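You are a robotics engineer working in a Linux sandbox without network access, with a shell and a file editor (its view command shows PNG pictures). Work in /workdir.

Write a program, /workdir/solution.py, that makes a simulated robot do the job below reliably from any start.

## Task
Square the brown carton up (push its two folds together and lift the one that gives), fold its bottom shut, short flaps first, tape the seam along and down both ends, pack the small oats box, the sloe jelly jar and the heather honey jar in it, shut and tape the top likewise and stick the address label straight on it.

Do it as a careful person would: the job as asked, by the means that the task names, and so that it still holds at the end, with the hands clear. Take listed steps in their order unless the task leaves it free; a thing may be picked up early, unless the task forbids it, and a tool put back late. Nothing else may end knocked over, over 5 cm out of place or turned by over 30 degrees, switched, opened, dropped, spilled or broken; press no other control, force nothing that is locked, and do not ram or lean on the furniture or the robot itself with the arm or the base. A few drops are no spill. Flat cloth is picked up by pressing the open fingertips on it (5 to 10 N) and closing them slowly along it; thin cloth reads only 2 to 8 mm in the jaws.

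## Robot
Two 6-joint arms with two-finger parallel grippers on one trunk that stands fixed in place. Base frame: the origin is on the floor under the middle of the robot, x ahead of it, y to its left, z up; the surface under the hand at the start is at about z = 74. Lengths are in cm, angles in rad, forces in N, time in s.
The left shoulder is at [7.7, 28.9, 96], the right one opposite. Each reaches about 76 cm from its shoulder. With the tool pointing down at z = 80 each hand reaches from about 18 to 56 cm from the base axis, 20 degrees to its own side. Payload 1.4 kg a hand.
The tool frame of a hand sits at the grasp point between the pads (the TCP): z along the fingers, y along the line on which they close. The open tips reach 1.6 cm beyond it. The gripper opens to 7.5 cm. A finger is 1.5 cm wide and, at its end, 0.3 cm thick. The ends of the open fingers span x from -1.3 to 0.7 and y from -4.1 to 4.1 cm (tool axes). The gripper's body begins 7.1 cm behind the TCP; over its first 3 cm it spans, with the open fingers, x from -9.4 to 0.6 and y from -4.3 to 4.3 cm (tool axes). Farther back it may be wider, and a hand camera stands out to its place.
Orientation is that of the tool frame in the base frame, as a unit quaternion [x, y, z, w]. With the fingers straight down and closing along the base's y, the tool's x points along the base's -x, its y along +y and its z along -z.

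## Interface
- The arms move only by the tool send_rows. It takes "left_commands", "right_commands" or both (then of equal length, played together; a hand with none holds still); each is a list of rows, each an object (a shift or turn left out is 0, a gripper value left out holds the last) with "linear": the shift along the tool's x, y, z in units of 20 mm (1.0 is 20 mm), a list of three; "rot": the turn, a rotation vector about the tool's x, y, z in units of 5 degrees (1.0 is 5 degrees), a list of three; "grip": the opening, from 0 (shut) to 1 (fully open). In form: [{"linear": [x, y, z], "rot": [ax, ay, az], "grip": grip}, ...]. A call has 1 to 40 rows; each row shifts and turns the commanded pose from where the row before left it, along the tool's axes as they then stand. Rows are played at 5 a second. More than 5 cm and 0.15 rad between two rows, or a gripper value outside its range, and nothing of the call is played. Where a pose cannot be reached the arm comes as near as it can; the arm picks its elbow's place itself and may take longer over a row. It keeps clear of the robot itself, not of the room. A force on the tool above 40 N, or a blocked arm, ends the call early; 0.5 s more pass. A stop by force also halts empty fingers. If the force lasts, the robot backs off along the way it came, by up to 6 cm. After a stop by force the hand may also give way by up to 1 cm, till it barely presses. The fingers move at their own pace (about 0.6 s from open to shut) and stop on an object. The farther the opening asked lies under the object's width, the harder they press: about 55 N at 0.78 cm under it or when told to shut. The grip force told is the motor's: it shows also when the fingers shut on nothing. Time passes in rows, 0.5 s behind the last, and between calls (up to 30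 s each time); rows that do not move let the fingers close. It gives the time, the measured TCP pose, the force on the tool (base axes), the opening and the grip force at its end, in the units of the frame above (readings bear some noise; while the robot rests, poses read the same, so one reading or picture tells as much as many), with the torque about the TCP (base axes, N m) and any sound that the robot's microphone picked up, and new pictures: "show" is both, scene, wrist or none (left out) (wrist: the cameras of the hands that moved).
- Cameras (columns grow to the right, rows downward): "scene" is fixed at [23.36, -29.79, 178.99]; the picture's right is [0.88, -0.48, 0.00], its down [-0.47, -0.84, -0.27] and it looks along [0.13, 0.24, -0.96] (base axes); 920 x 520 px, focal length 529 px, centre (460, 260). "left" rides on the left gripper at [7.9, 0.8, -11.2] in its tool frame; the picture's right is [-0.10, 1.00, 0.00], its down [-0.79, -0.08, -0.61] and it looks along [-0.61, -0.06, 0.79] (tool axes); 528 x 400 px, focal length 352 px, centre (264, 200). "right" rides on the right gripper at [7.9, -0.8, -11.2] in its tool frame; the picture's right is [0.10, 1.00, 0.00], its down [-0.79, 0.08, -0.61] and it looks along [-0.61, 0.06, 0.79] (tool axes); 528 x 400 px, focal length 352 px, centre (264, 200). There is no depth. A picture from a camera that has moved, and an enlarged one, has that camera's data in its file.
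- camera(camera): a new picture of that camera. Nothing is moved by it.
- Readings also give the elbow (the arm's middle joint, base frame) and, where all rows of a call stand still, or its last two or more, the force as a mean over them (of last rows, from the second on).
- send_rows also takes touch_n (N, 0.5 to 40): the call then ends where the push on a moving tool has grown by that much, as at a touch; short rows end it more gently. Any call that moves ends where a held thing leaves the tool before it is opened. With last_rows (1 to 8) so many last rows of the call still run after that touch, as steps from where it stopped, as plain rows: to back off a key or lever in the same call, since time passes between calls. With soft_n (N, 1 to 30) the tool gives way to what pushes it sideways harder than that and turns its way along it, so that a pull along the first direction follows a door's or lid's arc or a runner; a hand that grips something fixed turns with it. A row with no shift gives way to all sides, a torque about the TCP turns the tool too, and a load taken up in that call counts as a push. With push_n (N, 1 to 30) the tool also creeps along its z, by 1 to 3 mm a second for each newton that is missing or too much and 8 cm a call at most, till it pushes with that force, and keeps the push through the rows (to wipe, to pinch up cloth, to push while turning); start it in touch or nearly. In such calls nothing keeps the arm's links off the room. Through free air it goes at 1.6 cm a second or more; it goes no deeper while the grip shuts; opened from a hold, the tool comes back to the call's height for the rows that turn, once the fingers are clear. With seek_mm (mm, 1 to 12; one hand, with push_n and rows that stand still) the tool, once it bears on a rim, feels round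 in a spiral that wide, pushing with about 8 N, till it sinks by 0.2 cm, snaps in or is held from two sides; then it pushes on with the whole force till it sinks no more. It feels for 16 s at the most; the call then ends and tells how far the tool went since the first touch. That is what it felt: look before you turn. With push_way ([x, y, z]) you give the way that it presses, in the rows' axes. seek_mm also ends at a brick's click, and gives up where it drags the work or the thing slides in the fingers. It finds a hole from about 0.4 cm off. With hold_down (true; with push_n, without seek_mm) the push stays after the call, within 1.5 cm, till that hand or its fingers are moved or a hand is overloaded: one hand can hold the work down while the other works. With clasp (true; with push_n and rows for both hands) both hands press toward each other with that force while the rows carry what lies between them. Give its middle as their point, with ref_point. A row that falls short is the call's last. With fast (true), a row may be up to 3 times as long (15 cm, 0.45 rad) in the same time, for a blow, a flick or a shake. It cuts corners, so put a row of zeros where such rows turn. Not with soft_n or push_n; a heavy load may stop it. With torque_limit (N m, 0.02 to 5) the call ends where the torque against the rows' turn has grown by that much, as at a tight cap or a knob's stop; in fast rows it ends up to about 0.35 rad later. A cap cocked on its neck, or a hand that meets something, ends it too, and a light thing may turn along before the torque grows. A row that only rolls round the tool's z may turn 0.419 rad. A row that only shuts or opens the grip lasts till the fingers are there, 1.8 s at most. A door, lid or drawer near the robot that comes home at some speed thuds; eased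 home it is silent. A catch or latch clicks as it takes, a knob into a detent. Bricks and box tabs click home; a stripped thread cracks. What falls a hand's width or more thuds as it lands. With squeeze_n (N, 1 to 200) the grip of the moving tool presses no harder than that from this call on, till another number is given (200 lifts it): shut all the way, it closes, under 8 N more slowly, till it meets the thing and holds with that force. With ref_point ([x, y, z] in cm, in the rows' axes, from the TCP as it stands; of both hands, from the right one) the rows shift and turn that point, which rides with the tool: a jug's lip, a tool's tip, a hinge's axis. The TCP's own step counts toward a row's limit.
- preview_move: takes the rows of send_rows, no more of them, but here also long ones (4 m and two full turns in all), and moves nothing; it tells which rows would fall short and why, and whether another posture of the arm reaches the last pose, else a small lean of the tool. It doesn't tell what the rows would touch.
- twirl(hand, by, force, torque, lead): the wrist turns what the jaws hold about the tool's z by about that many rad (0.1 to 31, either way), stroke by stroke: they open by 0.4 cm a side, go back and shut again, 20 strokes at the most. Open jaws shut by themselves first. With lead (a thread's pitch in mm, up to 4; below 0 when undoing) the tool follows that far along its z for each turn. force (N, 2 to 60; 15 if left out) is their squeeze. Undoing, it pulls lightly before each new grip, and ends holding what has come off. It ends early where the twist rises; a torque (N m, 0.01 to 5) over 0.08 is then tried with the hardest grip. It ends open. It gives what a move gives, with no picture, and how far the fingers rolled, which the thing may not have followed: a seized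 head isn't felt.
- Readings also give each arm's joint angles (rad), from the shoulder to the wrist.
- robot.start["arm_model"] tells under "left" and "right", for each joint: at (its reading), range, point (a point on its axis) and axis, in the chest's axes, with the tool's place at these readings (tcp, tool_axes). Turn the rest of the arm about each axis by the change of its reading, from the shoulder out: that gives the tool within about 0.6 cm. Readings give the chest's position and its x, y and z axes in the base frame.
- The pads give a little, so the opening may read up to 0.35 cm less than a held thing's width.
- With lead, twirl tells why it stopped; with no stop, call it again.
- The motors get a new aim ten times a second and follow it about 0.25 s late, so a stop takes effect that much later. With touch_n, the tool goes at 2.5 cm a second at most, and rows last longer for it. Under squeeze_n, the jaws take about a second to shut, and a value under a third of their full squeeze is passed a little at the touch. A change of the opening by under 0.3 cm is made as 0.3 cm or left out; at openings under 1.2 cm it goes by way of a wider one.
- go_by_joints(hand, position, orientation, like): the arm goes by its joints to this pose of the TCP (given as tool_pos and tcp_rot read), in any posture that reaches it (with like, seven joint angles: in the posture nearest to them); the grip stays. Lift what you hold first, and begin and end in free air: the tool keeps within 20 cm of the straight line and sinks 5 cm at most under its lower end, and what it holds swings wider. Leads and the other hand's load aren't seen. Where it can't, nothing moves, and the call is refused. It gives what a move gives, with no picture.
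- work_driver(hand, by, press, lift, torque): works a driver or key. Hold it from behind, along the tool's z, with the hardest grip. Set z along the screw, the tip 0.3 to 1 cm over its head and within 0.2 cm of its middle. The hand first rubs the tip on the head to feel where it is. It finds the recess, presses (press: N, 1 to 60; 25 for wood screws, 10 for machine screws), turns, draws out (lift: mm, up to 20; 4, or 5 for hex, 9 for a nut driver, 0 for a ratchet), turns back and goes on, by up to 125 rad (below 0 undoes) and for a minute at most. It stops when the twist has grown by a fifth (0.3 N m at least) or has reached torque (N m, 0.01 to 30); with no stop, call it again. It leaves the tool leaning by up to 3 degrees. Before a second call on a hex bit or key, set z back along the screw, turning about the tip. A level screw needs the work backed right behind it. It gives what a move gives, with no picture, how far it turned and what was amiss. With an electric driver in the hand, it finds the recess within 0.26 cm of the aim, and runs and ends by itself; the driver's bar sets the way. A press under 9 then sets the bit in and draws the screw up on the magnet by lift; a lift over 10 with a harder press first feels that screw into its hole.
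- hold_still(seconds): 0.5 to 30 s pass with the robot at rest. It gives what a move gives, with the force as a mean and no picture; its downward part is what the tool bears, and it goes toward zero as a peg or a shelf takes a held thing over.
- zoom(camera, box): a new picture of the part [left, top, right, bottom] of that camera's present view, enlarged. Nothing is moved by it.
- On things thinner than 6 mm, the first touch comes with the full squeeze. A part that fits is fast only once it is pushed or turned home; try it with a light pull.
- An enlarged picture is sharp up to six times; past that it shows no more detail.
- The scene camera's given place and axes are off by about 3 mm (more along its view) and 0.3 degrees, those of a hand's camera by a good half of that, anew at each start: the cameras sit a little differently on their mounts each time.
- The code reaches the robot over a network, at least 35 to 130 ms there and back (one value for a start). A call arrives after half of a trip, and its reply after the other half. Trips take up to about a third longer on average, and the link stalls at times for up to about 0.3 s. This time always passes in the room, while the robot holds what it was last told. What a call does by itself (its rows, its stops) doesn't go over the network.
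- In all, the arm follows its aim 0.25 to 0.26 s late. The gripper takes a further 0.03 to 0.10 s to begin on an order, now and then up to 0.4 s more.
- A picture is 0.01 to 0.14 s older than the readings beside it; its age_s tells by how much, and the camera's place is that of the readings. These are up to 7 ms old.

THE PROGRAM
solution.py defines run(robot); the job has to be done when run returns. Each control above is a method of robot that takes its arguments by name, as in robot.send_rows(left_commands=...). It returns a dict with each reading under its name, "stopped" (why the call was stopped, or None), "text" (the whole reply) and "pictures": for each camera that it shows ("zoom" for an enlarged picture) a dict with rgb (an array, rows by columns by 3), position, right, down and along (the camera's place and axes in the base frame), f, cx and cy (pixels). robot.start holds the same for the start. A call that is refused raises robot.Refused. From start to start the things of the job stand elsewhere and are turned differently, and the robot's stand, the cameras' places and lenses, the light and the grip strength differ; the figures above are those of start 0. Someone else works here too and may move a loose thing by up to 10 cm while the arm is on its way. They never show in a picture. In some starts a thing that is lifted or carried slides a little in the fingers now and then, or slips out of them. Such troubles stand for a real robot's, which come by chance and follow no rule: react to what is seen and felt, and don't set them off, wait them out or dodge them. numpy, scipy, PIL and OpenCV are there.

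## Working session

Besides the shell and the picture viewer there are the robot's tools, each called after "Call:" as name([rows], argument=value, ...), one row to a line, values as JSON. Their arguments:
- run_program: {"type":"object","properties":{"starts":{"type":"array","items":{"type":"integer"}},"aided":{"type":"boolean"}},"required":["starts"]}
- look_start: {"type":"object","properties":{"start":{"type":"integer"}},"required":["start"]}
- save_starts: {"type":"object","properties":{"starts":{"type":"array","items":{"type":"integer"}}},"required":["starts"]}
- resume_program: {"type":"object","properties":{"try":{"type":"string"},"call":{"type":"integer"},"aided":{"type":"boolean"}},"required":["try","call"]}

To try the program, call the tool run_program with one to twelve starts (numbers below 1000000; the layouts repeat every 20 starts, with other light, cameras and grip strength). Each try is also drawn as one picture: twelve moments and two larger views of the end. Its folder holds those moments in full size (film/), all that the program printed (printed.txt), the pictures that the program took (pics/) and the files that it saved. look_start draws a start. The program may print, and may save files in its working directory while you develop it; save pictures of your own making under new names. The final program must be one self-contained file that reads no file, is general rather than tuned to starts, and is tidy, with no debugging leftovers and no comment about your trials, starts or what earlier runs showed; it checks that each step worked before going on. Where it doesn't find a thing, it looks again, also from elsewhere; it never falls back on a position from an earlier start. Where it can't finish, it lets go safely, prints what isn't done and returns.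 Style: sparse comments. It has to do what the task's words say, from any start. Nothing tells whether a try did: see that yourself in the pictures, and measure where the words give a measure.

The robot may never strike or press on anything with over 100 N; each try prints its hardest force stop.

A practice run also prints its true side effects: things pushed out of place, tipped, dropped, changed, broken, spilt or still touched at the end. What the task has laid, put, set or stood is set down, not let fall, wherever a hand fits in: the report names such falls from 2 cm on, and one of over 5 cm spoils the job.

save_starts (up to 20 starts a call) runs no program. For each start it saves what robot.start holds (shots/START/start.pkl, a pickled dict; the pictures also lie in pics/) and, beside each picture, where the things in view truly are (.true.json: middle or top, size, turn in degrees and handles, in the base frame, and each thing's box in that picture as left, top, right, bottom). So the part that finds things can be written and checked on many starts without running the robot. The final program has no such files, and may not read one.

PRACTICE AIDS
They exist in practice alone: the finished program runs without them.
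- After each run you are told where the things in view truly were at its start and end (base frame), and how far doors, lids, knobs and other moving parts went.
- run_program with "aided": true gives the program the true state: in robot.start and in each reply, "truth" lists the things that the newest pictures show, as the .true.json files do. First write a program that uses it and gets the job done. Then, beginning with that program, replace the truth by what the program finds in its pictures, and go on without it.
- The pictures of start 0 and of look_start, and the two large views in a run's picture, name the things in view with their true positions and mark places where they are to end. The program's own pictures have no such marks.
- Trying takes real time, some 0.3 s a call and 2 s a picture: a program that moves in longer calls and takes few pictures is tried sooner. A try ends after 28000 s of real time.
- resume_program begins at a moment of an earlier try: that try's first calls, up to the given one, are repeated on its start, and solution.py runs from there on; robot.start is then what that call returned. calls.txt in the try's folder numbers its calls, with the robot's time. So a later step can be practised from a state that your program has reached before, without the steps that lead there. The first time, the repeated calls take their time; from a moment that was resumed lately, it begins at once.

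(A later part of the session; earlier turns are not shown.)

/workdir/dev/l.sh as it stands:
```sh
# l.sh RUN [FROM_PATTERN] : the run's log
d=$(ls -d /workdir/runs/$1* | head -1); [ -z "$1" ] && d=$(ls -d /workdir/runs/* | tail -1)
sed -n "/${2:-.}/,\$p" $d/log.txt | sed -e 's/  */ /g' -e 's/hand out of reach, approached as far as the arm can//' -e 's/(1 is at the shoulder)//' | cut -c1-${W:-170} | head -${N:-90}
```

```bash
cd /workdir/dev; cat s_job.py; cat rig.py
```

```text
# ---------------------------------------------------------------- the job

def half_turned(carton):
    across = lambda flaps: {name: flaps[ACROSS[name]] for name in HINGE}
    return Carton(carton.T @ pose(R=turn(Z, math.pi)), carton.angle, across(carton.flaps), across(carton.lower))


class Job(Labeller):
    def attempt(self, step, *given, tries=4):
        """Does a step till it tells that it has worked."""
        for self.round in range(tries):
            print(f'== {step.__name__} {given} t{self.last["time"]:.0f}')  #D
            try:
                if step(*given):
                    return
                reason = "it did not work"
            except Amiss as error:
                reason = str(error)
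                print('   AMISS', reason[:100])  #D
                self.recover()
        raise Failed(reason)

    def recover(self):
        """Frees the hands and takes them back, to see how things stand."""
        for _ in range(3):
            try:
                for hand in SIDE:
                    if self.held[hand] and self.width(hand) < LOADS[self.held[hand][0]][1] - 1:
                        name, hold = self.held[hand]
                        lost = self.at(hand) @ inv(hold)
                        self.unload(hand)
                        self.note(name, vec(*lost[:2, 3], azimuth(lost[:3, 0])))
                free = [h for h in SIDE if not self.held[h]]
                if free:
                    self.play({h: [self.at(h)] * 2 for h in free}, {h: min(OPENING, self.width(h) + 1.5) for h in free})
                self.rise(5)
                for hand in set(SIDE) - set(free):
                    self.put(hand, self.homes[self.held[hand][0]])
                return self.park()
            except Amiss:
                continue

    def prepare(self):
        self.look(bend=0.01)
        self.bench, self.dock = self.site(38, -13), self.site(35, -9)
        print('   sites', self.bench, self.dock, self.edge, self.end)  #D
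        return self.make_room(self.flat_spot(self.fixed()))

    def open_up(self):
        self.look(shear=0.1, bend=0.02)
        for effort in (1.1, 1.6):
            place = self.carton.angle < 0.35 and self.flat_spot(self.around(), effort)
            if place and place is not self.carton:
                self.drag(place)
        if self.carton.angle < 0.35:
            self.push_open(NOTCHES[self.round % len(NOTCHES)])
        return self.carton.angle > 0.35

    def raise_tube(self):
        self.park("left")
        before = self.look(shear=0.15, bend=0.05)
        if before.u[2] < 0.9:
            self.stand_up(standing(self.bench, FACING, STILTS, before.angle))
            self.look(shear=0.15)
        return self.carton.u[2] > 0.9

    def square(self):
        self.look(shear=0.15)
        self.slack = 0.15
        self.shear(standing(self.bench, FACING, STILTS))
        self.park()
        return abs(self.look(shear=0.15).angle - math.pi / 2) < 0.15

    def look_at_flaps(self, hands=SIDE, **choices):
        """Looks which of these angles the flaps are nearest to."""
        return self.look(*(self.carton.but(**dict(zip(choices, np.radians(angles)))) for angles in itertools.product(*choices.values())), hands=hands, bend=0.25)

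    def shut_short(self):
        """On the bottom one hand holds the light carton while the other folds; the goods weigh it down for the top."""
        if self.round == 0:
            self.upright = ["right", "left"]
        c = self.look_at_flaps(**{h: (deg(self.carton.flaps[h]), 30, 60) for h in self.upright if self.round})
        if self.round or self.packed or max(c.flaps["front"], c.flaps["back"]) > rad(4):
            self.spread()
            self.look()
        for hands in [["left", "right"]] if self.packed else [[h] for h in self.upright]:
            done = self.rake({h: 112 if self.packed and h == "right" else 165 for h in hands}, None if self.packed else OTHER[hands[0]])
            self.upright = [h for h in self.upright if h not in done]
            self.park()
            if done != hands:
                return False
            self.look(bend=0.2)
        return True

    def shut_long(self):
        """Long flaps that have been down once spring up only half way, and need no more than pressing."""
        if self.round == 0:
            self.unfolded = True
        else:
            self.look_at_flaps(**dict.fromkeys(LONG_FLAPS, (5, 55) if self.unfolded else (55, 90)))
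        if self.unfolded:
            self.fold_long()
            self.lift_off("left")
            self.hold_shut()
            self.lift_off("right")
        else:
            self.carton = self.carton.but(front=rad(50), back=rad(50))
            self.hold_shut()
        self.park("right")
        self.look(hands=["right"], bend=0.02)
        self.unfolded = self.round < 2 and any(self.stands_up(name) for name in LONG_FLAPS)
        if self.unfolded:
            raise Amiss("a long flap is not down")
        self.slack = 0.03
        return self.tape()

    def tape(self):
        self.take_gun()
        self.stroke()
        self.put_gun()
        self.park("right", facing=self.carton.a)
        self.look(bend=0.05)
        return self.taped()

    def swing_to(self, yaw, place):
        """Turns the carton on the table, stroke by stroke."""
        left = wrap(yaw - azimuth(self.carton.a) - 0.5) + 0.5
        for _ in range(10):
            if abs(left) < 0.15 and math.dist(self.carton.o[:2], place) < 4:
                return
            before = azimuth(self.carton.a)
            self.spin(place, left / math.ceil(abs(left) / 1.15))
            left -= wrap(azimuth(self.carton.a) - before)
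        raise Amiss("the carton does not turn")

    def turn_round(self):
        self.look(bend=0.05)
        self.swing_to(FACING + math.pi, self.bench)
        self.carton = half_turned(self.carton)
        return True

    def tape_other_end(self):
        self.park()
        self.look(bend=0.05)
        self.hold_shut()
        return self.tape()

    def lay_over(self):
        if self.look(bend=0.02).u[2] > 0.5:
            self.tumble(self.bench)
            self.look(bend=0.02)
        c = self.carton
        if c.u[2] < 0.5:
            self.carton = Carton(lying(c.o, azimuth(c.a), math.pi / 2).T, lower=c.flaps)
        return c.u[2] < 0.5

    def set_upright(self):
        if self.look(bend=0.05).u[2] < 0.5:
            self.tumble(self.dock)
            self.look(bend=0.05)
        return self.carton.u[2] > 0.5

    def widen(self):
        self.look()
        self.flare()
        self.carton = self.carton.but(left=-0.45, right=-0.45)
        self.park()
        seen = self.look(bend=0.25)
        self.carton = seen.but(front=0, back=0, left=-0.45, right=-0.45)
        return max(seen.flaps[h] for h in SIDE) < -0.1

    def pack(self, name):
        self.stow(name)
        self.packed.append(name)
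        return True

    def label(self):
        self.park()
        self.look(bend=0.01)
        self.take_label()
        self.lay_label()
        x = self.label_on_top()
        if x is None or abs(x[2]) > 0.2:
            raise Failed("it does not lie straight on the top")
        return True

    def look_round(self):
        self.survey()
        self.homes, self.packed = dict(self.places), []
        return True

    def steps(self):
        end = lambda which: [(f"fold the {which}'s short flaps", self.shut_short), (f"fold and tape the {which}'s long flaps", self.shut_long),
                             ("turn the carton round", self.turn_round), (f"tape the {which} down its other end", self.tape_other_end)]
        return [("find the things", self.look_round), ("make room", self.prepare), ("open the carton", self.open_up), ("stand it up", self.raise_tube),
                ("square it", self.square), *end("bottom"), ("lay it on its side", self.lay_over), ("stand it on its bottom", self.set_upright),
                ("bend its flaps out", self.widen), *[(f"pack the {name}", self.pack, name) for name in GOODS], *end("top"), ("stick the label on", self.label)]


# ---------------------------------------------------------------- motion

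DOWN = axes(-Z, x=-X)
OPENING = 7.5


class Failed(Exception):
    """The job can't be finished."""


class Amiss(Exception):
    """A step went wrong and may be tried anew."""


class Rig:
    """Keeps both arms' commanded poses and turns waypoints into rows."""

    def __init__(self, robot):
        self.robot, self.last = robot, robot.start
        SKEW.update(dict.fromkeys(SIDE, AS_READ))
        self.aim = {h: self.at(h) for h in SIDE}

    def reading(self, hand):
        return pose(self.last[hand + "_tool_pos"], Rotation.from_quat(self.last[hand + "_tcp_rot"]).as_matrix())

    def at(self, hand):
        return as_true(hand, self.reading(hand))

    def force(self, hand):  #D
        return vec(*self.last[hand + "_contact_force"])  #D

    def miss(self, hand, goal):
        """The way from the fingertips to where they would be in this pose."""
        return apply(goal, TIP) - apply(self.at(hand), TIP)

    def width(self, hand):
        return self.last[hand + "_width"]

    def play(self, paths, grips=None, **options):
        """Plays one pose a row for each hand. Tells whether all were within reach."""
        n = max(len(p) for p in paths.values())
        paths = {h: [self.aim[h]] + [ease(h, T, spare=0.015) for T in list(p) + [p[-1]] * (n - len(p))] for h, p in paths.items()}
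        paths = {h: [as_read(h, T) for T in p] for h, p in paths.items()}
        parts = [max(math.ceil(max(np.divide(gap(p[i], p[i + 1]), (4.95, 0.149))) + 1e-9) for p in paths.values()) for i in range(n)]
        source = [i for i, m in enumerate(parts) for _ in range(m)]
        paths = {h: p[:1] + [blend(p[i], p[i + 1], (k + 1) / m) for i, m in enumerate(parts) for k in range(m)] for h, p in paths.items()}
        n = len(source)
        for first in range(0, n, 40):
            call = {}
            for h, path in paths.items():
                rows = []
                for i in range(first, min(first + 40, n)):
                    step = inv(path[i]) @ path[i + 1]
                    row = {"linear": (step[:3, 3] / 2).tolist(), "rot": (rotvec(step[:3, :3]) / rad(5)).tolist()}
                    if grips and grips.get(h) is not None:
                        g = grips[h][min(source[i], len(grips[h]) - 1)] if np.ndim(grips[h]) else grips[h]
                        row["grip"] = float(np.clip(g / OPENING, 0, 1))
                    rows.append(row)
                call[h + "_commands"] = rows
            self.last = self.robot.send_rows(**call, **options)
            stop = self.last["stopped"] or ("out of reach" if "out of reach" in self.last["text"] else None)
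            for h, path in paths.items():
                part = path[first:first + 41]
                self.aim[h] = as_true(h, self.nearest(h, part) if stop else part[-1])
            if "commanded pose is now the measured one" in self.last["text"]:
                self.aim = {h: self.at(h) for h in SIDE}
            if stop: print('   ! stop', self.last['time'], str(stop)[:110], [l[:150] for l in self.last['text'].split('\n') if 'reach' in l or 'leant' in l][:1])  #D
            if 'heard' in self.last['text']: print('   ~', [l for l in self.last['text'].split('\n') if 'heard' in l])  #D
            if self.last["stopped"]:
                raise Amiss(self.last["stopped"])
            if stop:
                return False
        return True

    def nearest(self, hand, path):
        here = self.reading(hand)
        fine = [blend(a, b, s) for a, b in zip(path, path[1:]) for s in np.linspace(0, 1, 11)]
        return min(fine, key=lambda T: gap(T, here)[0] + 5 * gap(T, here)[1])

    def move(self, left=None, right=None, speed=15.0, spin=0.6, grips=None, rest=0, **options):
        """Straight moves through waypoints; with both hands, their legs are played together."""
        ways = {h: [w] if np.ndim(w) == 2 else list(w) for h, w in (("left", left), ("right", right)) if w is not None}
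        legs = max(len(w) for w in ways.values())
        paths, at = {h: [] for h in ways}, dict(self.aim)
        for k in range(legs):
            to = {h: w[min(k, len(w) - 1)] for h, w in ways.items()}
            n = max(max(gap(at[h], to[h])[0] / min(speed / 5, 4.9), gap(at[h], to[h])[1] / min(spin / 5, 0.147)) for h in ways)
            n = max(1, math.ceil(n - 1e-6))
            for h in ways:
                paths[h] += [blend(at[h], to[h], (i + 1) / n) for i in range(n)]
            at.update(to)
        for h in paths:
            paths[h] += [paths[h][-1]] * rest
        return self.play(paths, grips, **options)

    def go(self, hand, way, grip=None, **options):
        return self.move(**{hand: way}, grips={hand: grip}, **options)

    def by_joints(self, hand, way, speed):
        """Rows that follow the joints' straight way through the waypoints."""
        qs = [np.clip(solve(hand, T)[0], LOW, HIGH) for T in way]
        fine = [blend(way[0], chain(hand, qs[0])[0], s) for s in np.linspace(0, 1, 21)]
        fine += [chain(hand, a + (b - a) * s)[0] for a, b in zip(qs, qs[1:]) for s in np.linspace(0, 1, 101)]
        path, at = [], way[0]
        for T, after in zip(fine, fine[1:]):
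            d, a = gap(at, after)
            if d > speed / 5 or a > 0.14:
                path.append(T)
                at = T
        return path + [fine[-1]]

    def jaws(self, hand, opening, **options):
        return self.play({hand: [self.aim[hand]] * 2}, {hand: opening}, **options)

    def shift(self, hand, by, **options):
        return self.go(hand, pose(by) @ self.aim[hand], **options)

    def settle(self, hand, goal, tries=2, within=0.2):
        """Takes up the lag of the soft joints."""
        for _ in range(tries):
            here = self.at(hand)
            d, a = gap(here, goal)
            if d < within and a < 0.02:
                break
            aim = self.aim[hand]
            self.go(hand, pose(aim[:3, 3] + goal[:3, 3] - here[:3, 3], goal[:3, :3] @ here[:3, :3].T @ aim[:3, :3]))

    def picture(self, camera, box=None):
        if box is None:
            return self.robot.camera(camera=camera)["pictures"][camera]
        return self.robot.zoom(camera=camera, box=[int(round(b)) for b in box])["pictures"]["zoom"]


def project(pic, p):
    d = np.asarray(p, float) - pic["position"]
    depth = d @ pic["along"]
    return np.stack([pic["cx"] + pic["f"] * (d @ pic["right"]) / depth, pic["cy"] + pic["f"] * (d @ pic["down"]) / depth], -1)


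def ray(pic, uv):
    uv = np.asarray(uv, float)
    return (pic["along"] + (uv[..., :1] - pic["cx"]) / pic["f"] * pic["right"] + (uv[..., 1:] - pic["cy"]) / pic["f"] * pic["down"])


def on_level(pic, uv, z):
    d = ray(pic, uv)
    return pic["position"] + d * (z - pic["position"][2]) / d[..., 2:]


def mount(hand):
    s = SIDE[hand]
    return vec(7.9, 0.8 * s, -11.2), axes(vec(-0.61, -0.06 * s, 0.79), x=vec(-0.10 * s, 1, 0))
```

```bash
cd /workdir/dev; cat s_open.py; cat kin.py | head -80; N=50 ./l.sh 119
```

```text
# ---------------------------------------------------------------- squaring the carton up

FACING, STILTS, UPRIGHT = rad(-77), 12.6, 5.45
NOTCHES = 0.87, 1.0, 0.75
SHUT = dict.fromkeys(SIDE, 0)


def folds(flat):
    e, n = level(flat.a)
    front = flat.wall("front")[0] * [1, 1, 0] + TABLE * Z
    return front - LONG * e, front + (LONG + 2 * SHORT) * e, e, n


def swung(P, e, angle):
    """The right hand's pose once the fold that it pushes at P has swung up to this angle."""
    rise = lambda a: (2 * SHORT - min(1.5, (a - 2) / 40)) * (e * math.cos(rad(a)) + Z * math.sin(rad(a)))
    return tip(apply(P, TIP) + rise(angle) - rise(2), turn(np.cross(Z, e), rad(min(angle / 4, 12))) @ P[:3, :3])


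def opening_hands(flat, blocks, edge):
    """The room and the first pose of each hand, whose fingertips have to rest on the table."""
    A, C, e, n = folds(flat)
    lefts, rights = [], []
    for aside, s, lean in itertools.product((0, -3.3, 3.3), (-1, 1), (0.5, 0.36)):
        cost = abs(aside) / 8 + 2 * (0.5 - lean)
        L, R = (tip(p + aside * n + 0.5 * Z, axes(k * lean * e - Z, x=s * n)) for p, k in ((A - 2 * e, 1), (C + 2.5 * e, -1)))
        lefts.append((cost + max(0, edge + 2 - apply(L, TIP)[0]), [L, pose(1.5 * e) @ L, backed(L, 0, 6)]))
        rights.append((cost + max(0, edge + 2 - apply(R, TIP)[0]), [R, pose(-2.5 * e) @ swung(R, e, 55), pose(-2.5 * e) @ swung(R, e, 108)]))
    found = pick("left", lefts, blocks, 3.5, opening=0.5), pick("right", rights, blocks, 3.5, opening=1.5)
    return min(room - cost for room, (cost, _) in found), *(way[0] for _, (_, way) in found)


def best_place(carton, needs, effort):
    """Of the places to lay the carton, the one where the least of these measures of room is greatest."""
    here, angle, yaw = carton.wall("front")[0][:2], carton.angle, azimuth(carton.a)
    places = [(0.0, *here, yaw)]
    for x, y, k in itertools.product(np.arange(28, 58, 2.5), np.arange(-32.5, 1, 2.5), np.radians(np.arange(-108, -53, 9))):
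        places.append((effort + math.dist(here, (x, y)) / 30 + abs(wrap(k - yaw)), x, y, k))
    best = -99.0, carton
    for cost, x, y, k in sorted(places):
        room, place = 2.1, lying((x, y), k, angle) if cost else carton
        if room - cost <= best[0]:
            break
        for need in needs:
            if room - cost > best[0]:
                room = min(room, (found := need(place)), 1.05 + 0.3 * found)
        if room - cost > best[0]:
            best = room - cost, place
    print('   place', round(best[0], 1), best[1].wall('front')[0][:2], round(deg(azimuth(best[1].a))), best[1] is carton)  #D
    return best[1]


def laid(carton):
    return on_table((*carton.wall("front")[0][:2], azimuth(carton.a)))


def raising(carton, goal, tilt, roll, slant):
    """Poses and openings of the right hand as it takes the upper flap and stands the carton up on its far end."""
    a, n = level(carton.a)
    edge = carton.wall("back")[0] + (HINGE["back"] + FLAP) * carton.u + BOARD / 2 * Z + 1 * a
    length, high = HINGE["back"] + FLAP + STILTS, edge[2] - TABLE
    start = edge + length * n - high * Z
    end = goal.wall("front")[0] * [1, 1, 0] + TABLE * Z + (start - carton.wall("front")[0]) @ a * goal.a
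    spin, peak = wrap(azimuth(goal.a) - azimuth(a)), deg(math.atan2(length - 4, high))

    def grasp(s, up, pitch, opening, deep=4.0, off=0.0, lift=0.0):
        a, n = level(turn(Z, s * spin) @ carton.a)
        up, pitch = rad(up), rad(pitch)
        at = start + s * (end - start) + (high * math.sin(up) - length * math.cos(up)) * n + (length * math.sin(up) + high * math.cos(up) + lift) * Z
        z, over = n * math.cos(pitch) - Z * math.sin(pitch), n * math.sin(pitch) + Z * math.cos(pitch)
        return tip(at + deep * z + (opening / 2 - off) * over, axes(z - math.tan(rad(slant)) * a, y=roll * over))
    openings = [min(OPENING, 4 * math.tan(rad(tilt * k)) + 0.9) for k in (1, 0.75, 0.5, 0.25, 0)]
    reach = [grasp(0, 0, tilt, OPENING, deep, 2.3) for deep in (-2.5, 1)]
    scoop = [grasp(0, tilt * k / 4, tilt, w) for k, w in enumerate(openings)]
    peak = max(peak, tilt + 2)
    lift = [grasp(0.1, peak, peak, 0, lift=1), grasp(1, peak, peak, 0, lift=1), grasp(1, peak + 4, peak + 2, 0, lift=-0.5),
            grasp(1, 76, 70, 0, lift=-0.5), grasp(1, 90, 80, 0, lift=-0.3)]
    return reach, scoop, lift


def raising_hand(carton, goal, blocks):
    variants = []
    for tilt, roll, slant in itertools.product((45, 55), (1, -1), (0, 20, -20)):
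        plan = raising(carton, goal, tilt, roll, slant)
        variants.append(((tilt - 45) / 30 + abs(slant) / 60, plan[0] + plan[1][::4] + plan[2][:2], plan))
    return pick("right", variants, blocks, opening=6.0)


class Opener(Seer):
    def fixed(self):
        return self.around(*GOODS)

    def site(self, x, y):
        """The nearest place where the carton has room to stand and turn."""
        grid = sorted(itertools.product(np.arange(self.edge + 8.5, 52, 0.5), np.arange(-30, 1, 0.5)), key=lambda p: math.dist(p, (x, y)))
        return vec(*next((p for p in grid if clearance(vec((*p, TABLE + 6, 15.5), (*p, TABLE + 20, 15.5)), self.fixed()) > 0), grid[0]))

    def lying_room(self, place, blocks):
        return min(clearance(place.cloud(), blocks), place.wall("front")[0][0] - self.edge - 6)

    def flat_spot(self, blocks, effort=1.1):
        """Where the flat carton leaves the hands room to open it."""
        return best_place(self.carton, [lambda c: self.lying_room(c, blocks) + 0.5, lambda c: opening_hands(c, blocks, self.edge)[0]], effort)

    def raising_spot(self, tube, hands):
        """Where to these hands can take the opened carton, so that it can be stood up."""
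        blocks, goal = self.around(), standing(self.bench, FACING, STILTS, tube.angle)
        carrying = lambda c: min(margin(h, laid(c) @ inv(laid(tube)) @ T, blocks) for h, way in hands.items() for T in way)
        return best_place(tube, [lambda c: self.lying_room(c, blocks), carrying, lambda c: raising_hand(c, goal, blocks)[0]], 0.6)

    def slide(self, hand, way, press):
        """Fingertips pressed on a thing draw it along."""
        pull = 0.4 * press * (way[-1] - way[0])[:3, 3] / max(2, gap(way[0], way[-1])[0])
        self.go(hand, [backed(way[0], 0, 1), pushing(hand, way[0], -press * Z)], speed=4)
        show(self, 'pressed', (hand,))  #D
        self.go(hand, [pushing(hand, T, pull - press * Z) for T in way], speed=7)
        show(self, 'slid', (hand,))  #D
        self.shift(hand, np.clip(self.miss(hand, way[-1]), -2, 2) * [1, 1, 0], speed=7)
        self.go(hand, [pushing(hand, self.at(hand), -2 * Z), ease(hand, backed(self.at(hand), 0, 5))], speed=8)

    def drag(self, goal):
        start, end = laid(self.carton), laid(goal)
        places = [blend(start, pose(1.3 * unit(end[:3, 3] - start[:3, 3] + 1e-6)) @ end, s) for s in np.linspace(0, 1, 5)]
        variants = [(math.hypot(along - 7.5, aside) / 6 + abs(tilt) / 60, [T @ tip((along, aside, 1), turn(Z, rad(k)) @ turn(Y, rad(tilt)) @ DOWN) for T in places])
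                    for along in (7.5, 4, 11) for aside in (0, -3.5, 3.5) for k in range(0, 360, 45) for tilt in (0, 15, -15, -30, -42)]
        room, (_, way) = pick("right", variants, self.around(), enough=4, opening=OPENING)
        print('   drag', round(room, 1))  #D
        self.park("left")
        self.approach(right=backed(way[0], 0, 4), grips={"right": OPENING})
        self.slide("right", way, 8)
        self.carton = goal
        self.park()
        self.look(loose=3.0, bend=0.01)

    def push_open(self, notch):
        """On each hand one fingertip rests on the table, which sets the other one's corner at the height of the notch in its fold.
        Both push, and the right one lifts."""
        A, C, e, n = folds(self.carton)
        _, L, R = opening_hands(self.carton, self.around(), self.edge)
        gauge = lambda T, height: height / abs(T[2, 1]) - 0.65
        self.approach(left=backed(L, 0, 5), right=backed(R, 0, 5), grips={"left": gauge(L, 0.35), "right": gauge(R, notch)}, squeeze_n=200)
        self.move(left=[backed(L, 0, 0.8), pushing("left", backed(L, 0, -0.3), -4 * Z)], right=[backed(R, 0, 0.8), pushing("right", backed(R, 0, -0.3), -4 * Z)], speed=4)
        along = lambda hand: apply(self.at(hand), TIP) @ e
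        span = lambda: along("right") - along("left")
        L, R = (pose(way * e + (self.at(h)[2, 3] - T[2, 3]) * Z) @ T for h, T, way in (("left", L, 1.5), ("right", R, -2.2)))
        show(self, 'table')  #D
        for force in (3, 7):
            self.move(left=pushing("left", L, force * e - (3 + force) * Z), right=pushing("right", R, -force * e - 4 * Z), speed=5)
            L, R = (pose((along(h) - apply(T, TIP) @ e) * e) @ T for h, T in (("left", L), ("right", R)))
            print('   touch', round(span(), 1), apply(self.at('right'), TIP), apply(self.at('left'), TIP))  #D
        before = span()

        def press(steps, moves=None):
            line = lambda a: unit(2 * LONG * e + 2 * SHORT * (e * math.cos(rad(a)) + Z * math.sin(rad(a))))
            steps = list(zip(steps, moves or [np.eye(4)] * len(steps)))
            self.move(left=[pushing("left", D @ L, D[:3, :3] @ (F * e - (F - 1 if F < 5 else 4 + 0.6 * F) * Z)) for (a, F), D in steps], speed=7,
                      right=[pushing("right", D @ swung(R, e, a), -F * D[:3, :3] @ line(a)) for (a, F), D in steps])
            print('   open', round(before - span(), 1), apply(self.at('right'), TIP), apply(self.at('left'), TIP))  #D
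        press([(0, 11), (4, 14), (10, 21), (18, 14), (28, 9), (42, 6)])
        tube, moved = lying(apply(L, TIP) + (LONG + 0.5) * e + ((A - apply(L, TIP)) @ n) * n, azimuth(e), rad(42)), np.eye(4)
        if 1.2 < before - span() < 8 and self.at("right")[2, 3] > R[2, 3] + 5:
            press([(68, 4), (90, 3), (108, 3)])
            goal = self.raising_spot(tube, {"left": [L, backed(L, 3, 3)], "right": [swung(R, e, 108)]})
            moves = [blend(laid(tube), laid(goal), s) @ inv(laid(tube)) for s in np.linspace(0, 1, 6)]
            if goal is not tube:
                press([(105, 3.2)] * 6, moves)
            tube, moved = goal, moves[-1]
        P, e = self.at("right"), tube.a
        self.move(left=[moved @ backed(L, 1, 1.5), moved @ backed(L, 3, 5)], right=[ease("right", pose(d * e + up * Z) @ P) for d, up in ((7, 2.5), (15, 3))], speed=10)
        self.carton = tube
        self.park()
        self.look(*(lying(tube.wall("front")[0], azimuth(e), rad(a)) for a in (42, 20, 2, 65)), loose=3.0, shear=0.2, bend=0.02)

    def stand_up(self, goal):
        """The jaws close lightly while the flap turns into line with them, or the carton would slide away."""
        before = self.carton
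        room, (_, _, (reach, scoop, lift)) = raising_hand(before, goal, self.around())
        print('   stand room', round(room, 1))  #D
        self.approach(right=reach[0], grips={"right": OPENING})
        self.go("right", [reach[1], scoop[0]], speed=8)
        if PEEK: self.peek()  #D
        self.jaws("right", 0, squeeze_n=6)
        self.go("right", scoop[1:], speed=5)
        self.jaws("right", 0, squeeze_n=25)
        show(self, 'pinch', ('right',))  #D
        self.maybe = [goal, before]
        self.go("right", [ease("right", T) for T in lift], speed=8)
        self.carton = goal
        self.let_go("right", opening=5)
        self.park("right")

    def let_go(self, *hands, opening=3.0):
        self.play({h: [self.at(h)] * 2 for h in hands}, dict.fromkeys(hands, opening))
        self.move(**{h: ease(h, backed(self.aim[h], 4.5)) for h in hands}, speed=10)
import itertools
import math
import numpy as np
import cv2
from scipy.ndimage import correlate1d, map_coordinates
from scipy.optimize import least_squares
from scipy.spatial.transform import Rotation

TABLE = 74.0
X, Y, Z = np.eye(3)
rad, deg = math.radians, math.degrees


def vec(*a):
    return np.array(a, float)


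def unit(v):
    v = np.asarray(v, float)
    return v / np.linalg.norm(v)


def wrap(a, period=2 * math.pi):
    return (a + period / 2) % period - period / 2


def turn(axis, angle):
    return Rotation.from_rotvec(unit(axis) * angle).as_matrix()


def rotvec(R):
    return Rotation.from_matrix(R).as_rotvec()


def pose(p=(0, 0, 0), R=np.eye(3)):
    T = np.eye(4)
    T[:3, :3], T[:3, 3] = R, p
    return T


def inv(T):
    return pose(-T[:3, :3].T @ T[:3, 3], T[:3, :3].T)


def apply(T, p):
    return np.asarray(p, float) @ T[:3, :3].T + T[:3, 3]


def axes(z, x=None, y=None):
    """Tool orientation with the fingers along z and its x (or y) as near as can be to the given one."""
    z = unit(z)
    x = unit(np.cross(y, z)) if x is None else unit(np.asarray(x, float) - z * np.dot(x, z))
    return np.column_stack([x, np.cross(z, x), z])


def blend(A, B, s):
    R = A[:3, :3] @ Rotation.from_rotvec(s * rotvec(A[:3, :3].T @ B[:3, :3])).as_matrix()
    return pose(A[:3, 3] + s * (B[:3, 3] - A[:3, 3]), R)


def gap(A, B):
    return np.linalg.norm(A[:3, 3] - B[:3, 3]), np.linalg.norm(rotvec(A[:3, :3].T @ B[:3, :3]))


# ---------------------------------------------------------------- arm kinematics

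UPPER, FORE, BEND, LINK, HAND, OFFSET = 26.4, 25.22, 0.2402, 7.39, 16.68, 4.4
LOW = vec(-2.58, -1.535, 0.035, -1.535, 0.035, -2.059)
HIGH = vec(3.02, 2.059, 3.054, 1.535, 3.106, 2.059)
TIP = vec(-0.2, 0, 1.6)
SIDE = {"left": 1.0, "right": -1.0}
AS_READ = np.zeros(9)
SKEW = dict.fromkeys(SIDE, AS_READ)  # how far each arm's six joints and its foot lie off their readings


def chain(hand, q, skew=None):
    """Tool pose and the places of shoulder, elbow, wrist and wrist motor for joint readings q."""
    s, skew = SIDE[hand], SKEW[hand] if skew is None else skew
    q = q + skew[:6]
    out = vec(math.cos(q[0]), -s * math.sin(q[0]), 0)
-- ck 9 call 357 real 0
== lay_over () t511
 look#3 slr [0.79] d0.09 o[ 38.1 -13.3 86.6] yaw-80 th89 err[-0.2 -0.1] 1 th-1 flaps 90 90 91 91 / 90 90 90 90
 clasp left 3.0 0.4
 clasp right 3.0 1.2
 look#5 sl [0.75] d0.13 o[ 38.1 -13.3 86.6] yaw-80 th89 err[-0.2 -0.1] 0 th-1 flaps 90 90 91 91 / 90 90 90 90
 peek#8 o[ 37.9 -13.5 86.6] yaw-78 u[ 0. -0.] th89 90 90 91 91 l[-11.6 -0.1 0.1] r[11.4 0. 0.5]
 peek#11 o[ 38.8 -13.1 86.6] yaw-76 u[-0. -0.] th89 90 90 91 91 l[-11.7 2.5 -3.3] r[11.3 2.8 -3. ]
 peek#14 o[ 38.8 -13.1 86.6] yaw-76 u[ 0. -0.] th89 nan 90 91 91 l[-11.7 2.5 -5.6] r[11.4 2.8 -5.1]
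 look#17 slr [0.35 0.66] d0.09 o[ 38.8 -13.1 86.6] yaw-76 th89 err[-0.2 -0.1] 0 th-1 flaps 90 90 91 91 / 90 90 90 90
== lay_over () t536
 look#20 slr [0.66] d0.09 o[ 38.8 -13.1 86.6] yaw-76 th89 err[-0.2 -0.2] 0 th-1 flaps 90 90 91 91 / 90 90 90 90
 clasp left 3.0 0.4
 clasp right 3.0 1.2
 look#22 sl [0.78] d0.14 o[ 38.8 -13.1 86.6] yaw-76 th89 err[-0.1 -0.1] 0 th0 flaps 90 90 91 91 / 90 90 90 90
 peek#25 o[ 38.6 -13.5 86.6] yaw-75 u[ 0. -0.] th89 90 90 90 91 l[-11.6 0. 0.2] r[11.4 0.1 0.4]
 peek#28 o[ 39.5 -13. 86.6] yaw-76 u[-0. -0.] th89 90 90 90 91 l[-11.7 2. -3.3] r[11.3 2.1 -3. ]
 peek#31 o[ 39.4 -12.9 86.6] yaw-76 u[ 0. -0.] th89 nan 90 90 91 l[-11.7 2. -5.5] r[11.4 1.8 -5.3]
 look#34 slr [0.38 0.62] d0.12 o[ 39.4 -13. 86.6] yaw-76 th89 err[-0.2 -0.1] 1 th0 flaps 90 90 90 91 / 90 90 90 90
FAILED it did not work
```

```bash
cd /workdir/dev; cat dbg.py | cut -c1-220; cat off.py | cut -c1-200; grep -n "def touching" -A8 s_flaps.py
```

```text
import pickle, os, builtins, traceback, time as _time
np.set_printoptions(precision=2, suppress=True, linewidth=200, legacy='1.25')
QUIET = False
def print(*a, **k):
    with open('log.txt','a') as f: builtins.print(*a, **k, file=f)
say = builtins.print
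def show(rig, tag, hands=('left','right')):
    if QUIET: return
    s = f"[{rig.last['time']:.1f}] {tag}"
    for h in hands:
        T, C = rig.at(h), rig.aim[h]
        s += f" | {h[0]} {np.round(T[:3,3],1)} e{np.round(T[:3,3]-C[:3,3],1)} r{deg(gap(T,C)[1]):.1f} F{np.round(rig.force(h)).astype(int)} w{rig.width(h):.2f}"
    if rig.last['stopped']: s += ' STOP ' + rig.last['stopped'][:110]
    return print('  ',s)
    t = rig.last['text']
    for line in t.split('\n'):
        if not (line.startswith(('time','left_','right_','chest','left joints','right joints','stopped'))): s += ' // ' + line[:200]
    print(s)
LOG = []
def _pic(self, camera, box=None):
    r = self.robot.camera(camera=camera) if box is None else self.robot.zoom(camera=camera, box=[int(round(b)) for b in box])
    self._truth = r.get('truth') or []
    LOG.append({'cam':camera,'truth':self._truth,'left':self.at('left'),'right':self.at('right'),'aim':dict(self.aim),'last':{k:v for k,v in self.last.items() if k!='pictures'}})
    LOG[-1]['skew']=dict(SKEW); LOG[-1]['carton']=freeze(self.carton)
    return r['pictures'][camera if box is None else 'zoom']
Rig.picture = _pic
RESUME = None; TRIES = {}
class Counting:
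    def __init__(s, robot, n=0):
        s.r, s.n, s.start, s.Refused = robot, n, robot.start, robot.Refused
    def __getattr__(s, name):
        f = getattr(s.r, name)
        def g(**k):
            out = f(**k); s.n += 1
            return out
        return g
def gun_true(g, guess):
    def res(x):
        R=Rotation.from_rotvec(x).as_matrix()@guess[:3,:3]
        h=np.array(g['handles'][0]); c=np.array(g['centre'])
        half=np.abs(R[2])@vec(30.7,12.5,5.8)/2
        return np.r_[(R@vec(9.4,1.65,0)-(c-h))/0.1, wrap(math.atan2(R[1,0],R[0,0])-rad(g['yaw']))*57/0.4*math.hypot(R[0,0],R[1,0]), (deg(math.acos(np.clip(R[2,2],-1,1)))-g['tilt'])/0.4, (2*half-(g['foot_top_z'][1]-g['foo
    s=least_squares(res,np.zeros(3)+1e-3)
    return pose(g['handles'][0],Rotation.from_rotvec(s.x).as_matrix()@guess[:3,:3])
def carton_true(rig):
    """frame (a: left to right, b: front to back, c) and wall angle from the truth of the newest picture"""
    T = {t['name'][13:]:t for t in rig._truth if t['name'].startswith('brown carton')}
    th = [t['now'] if k != 'back wall' else 180-t['now'] for k,t in T.items() if k.endswith('wall')]
    def parts(x):
        a, b, c = Rotation.from_rotvec(x[3:6]).as_matrix().T; c = -c
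        s = a*math.cos(x[6]) + b*math.sin(x[6]); m = a*math.sin(x[6]) - b*math.cos(x[6])
        W = {'front':(-7.5*s,-b,5.08),'back':(7.5*s,b,5.08),'left':(-11*a,-m,4.62),'right':(11*a,m,4.62)}
        out = []
        for k,t in T.items():
            w = k.split()
            if k == '': out.append(x[:3]+W['front'][0]+0.175*W['front'][1]-t['centre'])
            elif k.endswith('wall'): out.append(x[:3]+W[w[0]][0]+0.175*W[w[0]][1]-t['centre'])
            elif k.endswith('flap'):
                up = c if w[1]=='top' else -c; o,nrm,h = W[w[0]]; f = rad(t['now'])
                out.append(x[:3]+o+h*up+3.8*(up*math.cos(f)-nrm*math.sin(f))+0.175*(nrm*math.cos(f)+up*math.sin(f))-t['centre'])
        return np.r_[np.concatenate(out), [10*(x[6]-rad(v)) for v in th]]
    best = min((least_squares(parts, np.r_[40,-20,82,r,1.3]) for r in Rotation.random(6,random_state=1).as_rotvec()), key=lambda s:s.cost)
    a, b, c = Rotation.from_rotvec(best.x[3:6]).as_matrix().T
    flaps = {k.split()[0][0].replace('b','k')+k.split()[1][0].upper():t['now'] for k,t in T.items() if k.endswith('flap')}
    if 0: print(f"   o{np.round(best.x[:3],1)} yaw{deg(math.atan2(a[1],a[0])):.0f} {np.round(-c,2) if abs(c[2])<0.999 else ''} th{deg(best.x[6]):.1f}", ' '.join(f'{k}={v:.0f}' for k,v in sorted(flaps.items(), key=lambda 
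    return best.x[:3], a, b, -c, best.x[6], flaps
def freeze(x):
    if isinstance(x, Carton): return ('CARTON', x.T, x.angle, x.flaps, x.lower)
    if isinstance(x, list) and x and isinstance(x[0], Carton): return [freeze(v) for v in x]
    if isinstance(x, dict): return {k:freeze(v) for k,v in x.items() if k!='rgb'}
    return x
def thaw(x):
    if isinstance(x, tuple) and len(x)==5 and isinstance(x[0],str) and x[0]=='CARTON': return Carton(*x[1:])
    if isinstance(x, list) and x and isinstance(x[0], tuple) and isinstance(x[0][0], str): return [thaw(v) for v in x]
    if isinstance(x, dict): return {k:thaw(v) for k,v in x.items()}
    return x
def why(hand, T, blocks=(), opening=0.0, load=(), worked=(), other=None):
    q, room = solve(hand, T); joints = chain(hand, q)[1]; cloud = balls(hand, T, opening, load, joints)
    upper = np.column_stack([np.linspace(joints[0], joints[1], 8), [4.1] * 8])
    d = {'j%d'%np.argmin(np.minimum(q-LOW,HIGH-q)) if room>=np.minimum(q-LOW,HIGH-q).min()-1e-9 else 'reach':30*room, 'stand':clearance(cloud[:-7],[STAND,MAST]), 'self':apart(cloud[:-12],cloud[-7:]), 'worked':1+clearance
         'table':1.0 + (cloud[TIPS:, 2] - cloud[TIPS:, 3]).min() - TABLE}
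    for i,b in enumerate(blocks): d['b(%d,%d)'%tuple(inv(b[0])[:2,3])] = clearance(cloud,[b])
    k = min(d,key=d.get); return f'{k}:{d[k]:.1f}'


def true_carton(truth, guess):
    class R: _truth = truth
    o,a,b,c,th,fl = carton_true(R)
    cands=[]
    for end,other,u in (('B','T',-c),('T','B',c)):
        for sa in (1,-1):
            bb=np.cross(u,sa*a); sb=np.sign(bb@b)
            names=dict(zip('lr',('left','right')[::sa])); names.update(zip('fk',('front','back')[::int(sb)]))
            cands.append(Carton(pose(o,np.column_stack([sa*a,bb,u])), th if sa*sb>0 else math.pi-th, {n:rad(fl.get(names_k+end,np.nan)) for n in HINGE for names_k in [[k for k,v in names.items() if v==n][0]]}, {n:rad(fl.
    return min(cands,key=lambda k:gap(k.T,guess.T)[1])
def newest(n=3):
    return list({t['name']:t for l in LOG[-n:] if l['last']['time']==LOG[-1]['last']['time'] for t in l['truth']}.values())
def _report(self, c, shares, doubt):
    s=f"   look#{len(LOG)} {''.join((v.hand or 's')[0] for v in self.views)} {np.round(shares,2)} d{doubt:.2f}"
    T=newest()
    if c and sum(t['name'].startswith('brown carton') for t in T)>3:
        t=true_carton(T,c); F=lambda k:' '.join(f'{deg(v):.0f}' for v in k.flaps.values())
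        s+=f" o{t.o.round(1)} yaw{deg(azimuth(t.a)):.0f} th{deg(t.angle):.0f} err{(c.o-t.o)[:2].round(1)} {deg(gap(c.T,t.T)[1]):.0f} th{deg(c.angle-t.angle):.0f} flaps {F(t)} / {F(c)}"
        if max(abs(np.nan_to_num(v)-c.lower[k])*(v==v) for k,v in t.lower.items())>0.15: s+=' lower '+' '.join(f'{k[0]}{deg(v):.0f}' for k,v in t.lower.items())
    print(s)
NAMES={'label':'address label','sloe':'sloe jelly jar','honey':'heather honey jar','oats':'small oats box','gun':'red tape gun'}
def _thing(self, name, x, k):
    for t in newest():
        if t['name']==NAMES[name]:
            p=(t.get('handles') or [t['centre']])[0]
            print(f"   found {name} k{k} {spot.last:.2f} true{np.round(p,1)} yaw{t['yaw']} tilt{t['tilt']} err{(x[:2]-p[:2]).round(1)} {deg(wrap(x[2]-rad(t['yaw']+90*(name=='label')),math.pi))*(name not in('sloe','honey'
def _gun(self, roller):
    s=f"   roller {roller.round(1)}"
    if PEEK:
        self.picture('scene'); T=newest(1); g=[t for t in T if t['name']=='red tape gun']
        if g and sum(t['name'].startswith('brown carton') for t in T)>3:
            c=true_carton(T,self.carton); G=gun_true(g[0],self.at('right')@inv(self.held['right'][1]))
            s+=f" true {apply(inv(c.T)@G,ROLLER-2.9*Z).round(1)} carton {(inv(self.carton.T)@c.T)[:2,3].round(1)}"
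    print(s)
def _peek(self):
    self.views_of(self.carton.o+8*Z,40,[]); self.picture('left'); self.picture('right'); t=true_carton(newest(),self.carton); B=inv(t.T)
    print(f"   peek#{len(LOG)} o{t.o.round(1)} yaw{deg(azimuth(t.a)):.0f} u{t.u[:2].round(2)} th{deg(t.angle):.0f}",' '.join(f'{deg(v):.0f}' for v in t.flaps.values()),*[f"{h[0]}{apply(B@self.at(h),TIP).round(1)}" for h 
Job.peek=_peek
PEEK=False
Job.report, Job.report_thing, Job.report_gun = _report, _thing, _gun
def ck(job, k):
    mem={n:v for n,v in job.__dict__.items() if n not in ('robot','_truth','views')}
    pickle.dump({'n':job.robot.n,'k':k,'skew':dict(SKEW),'mem':freeze(mem)}, open(f'ck_{k}.pkl','wb'))
def drive(robot, until=99):
    job = Job(Counting(robot, RESUME['n'] if RESUME else 0)) if not RESUME else Job.__new__(Job)
    if RESUME:
        job.__dict__.update(thaw(RESUME['mem'])); job.robot=Counting(robot, RESUME['n']); SKEW.update(RESUME['skew']); job.__dict__.setdefault('maybe',[]); job.scene['rgb']=np.zeros((520,920,3),np.uint8)
    steps, t0 = job.steps(), _time.time()
    try:
        for k in range(RESUME['k'] if RESUME else 0, min(until,len(steps))):
            ck(job,k); print(f'-- ck {k} call {job.robot.n} real {_time.time()-t0:.0f}')
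            job.attempt(*steps[k][1:], **TRIES)
        k+=1; ck(job,k); say('reached', k)
    except Failed as e: say('FAILED', k, steps[k][0], e); print('FAILED',e)
    except Exception: say('CRASH', k, traceback.format_exc()[-700:])
    pickle.dump(LOG, open('log.pkl','wb'))
    return job
import glob,os,sys,pickle,time,json
SRC='kin rig body job see s_look s_open s_flaps s_carry s_tape s_pack s_label s_job dbg'.split()
exec(''.join(open(f'/workdir/dev/{f}.py').read() for f in SRC)); print=say
from PIL import Image
def load(f):
    p=json.load(open(f[:-4]+'.json')); p={k:(np.array(v) if isinstance(v,list) else v) for k,v in p.items()}
    p['rgb']=np.array(Image.open(f).convert('RGB')); return p
def save(im,name='z'): Image.fromarray(im).save(f'/workdir/pics/{name}.jpg',quality=88)
def rundir(r): return glob.glob('/workdir/runs/%s*'%(r if '_' in str(r) else '%03d_'%int(r)))[0]
def blank():
    j=Job.__new__(Job); j.things,j.places,j.held={}, {}, dict.fromkeys(SIDE); j.load,j.weight={h:() for h in SIDE},{h:() for h in SIDE}; return j
def layout(n):
    tr,edge,end=pickle.load(open('/workdir/dev/layouts.pkl','rb'))[n]
    j=blank(); j.edge,j.end=edge,end
    for k,x in tr.items():
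        if k=='flat': j.carton=lying(x,x[2],rad(2))
        else: j.note(k,x)
    return j
def at_ck(r,k):
    R=pickle.load(open(rundir(r)+f'/ck_{k}.pkl','rb')); j=blank(); j.__dict__.update(thaw(R['mem'])); SKEW.update(R['skew']); return j
def logged(r):
    d=rundir(r); L=pickle.load(open(d+'/log.pkl','rb'))
    fs=sorted(glob.glob(d+'/pics/*.png'),key=lambda f:int(os.path.basename(f).split('_')[0]))[-len(L):]
    return list(zip(fs,L))
def grid(ims,cols,w):
    h=int(w*ims[0].shape[0]/ims[0].shape[1]); ims=[cv2.resize(i,(w,h),interpolation=cv2.INTER_AREA) for i in ims]
    while len(ims)%cols: ims.append(0*ims[0])
    save(np.vstack([np.hstack(ims[i:i+cols]) for i in range(0,len(ims),cols)]))
def views_at(r, idx, j):
    LG=logged(r); out=[]
    for i in idx:
        f,l=LG[i-1]; SKEW.update(l['skew']); j.last=l['last']; out.append(j.view(l['cam'],pic=load(f)))
    return out
def overlay(view, parts, layer=None):
    im=view.pic['rgb'].copy() if layer is None else np.repeat((255*getattr(view,layer)).astype(np.uint8)[...,None],3,2)
    im=np.ascontiguousarray(im); _,_,uv,_,_=view.outline(*boxes(parts))
    for p in uv: cv2.circle(im,(int(p[0]),int(p[1])),2,(0,255,0),-1)
    return cv2.resize(im,(528,400)) if im.shape[1]==528 else cv2.resize(im[:,116:804],(528,400))
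11:def touching(p, R, push):
12-    """Tool pose whose shut fingertips just meet a surface at p, pushing along `push`."""
13-    k = R.T @ unit(push)
14-    return tip(p, R, vec(-0.3 + 0.9 * np.clip(3 * k[0], -1, 1), 0.3 * np.clip(3 * k[1], -1, 1), 1.6))
15-
16-
17-def leaning(carton, hand, tilt):
18-    """Fingers down, camera toward the robot, and the hand leant to its own side."""
19-    return axes(-Z + math.tan(rad(tilt)) * SIDE[hand] * carton.a, x=-carton.b)
```

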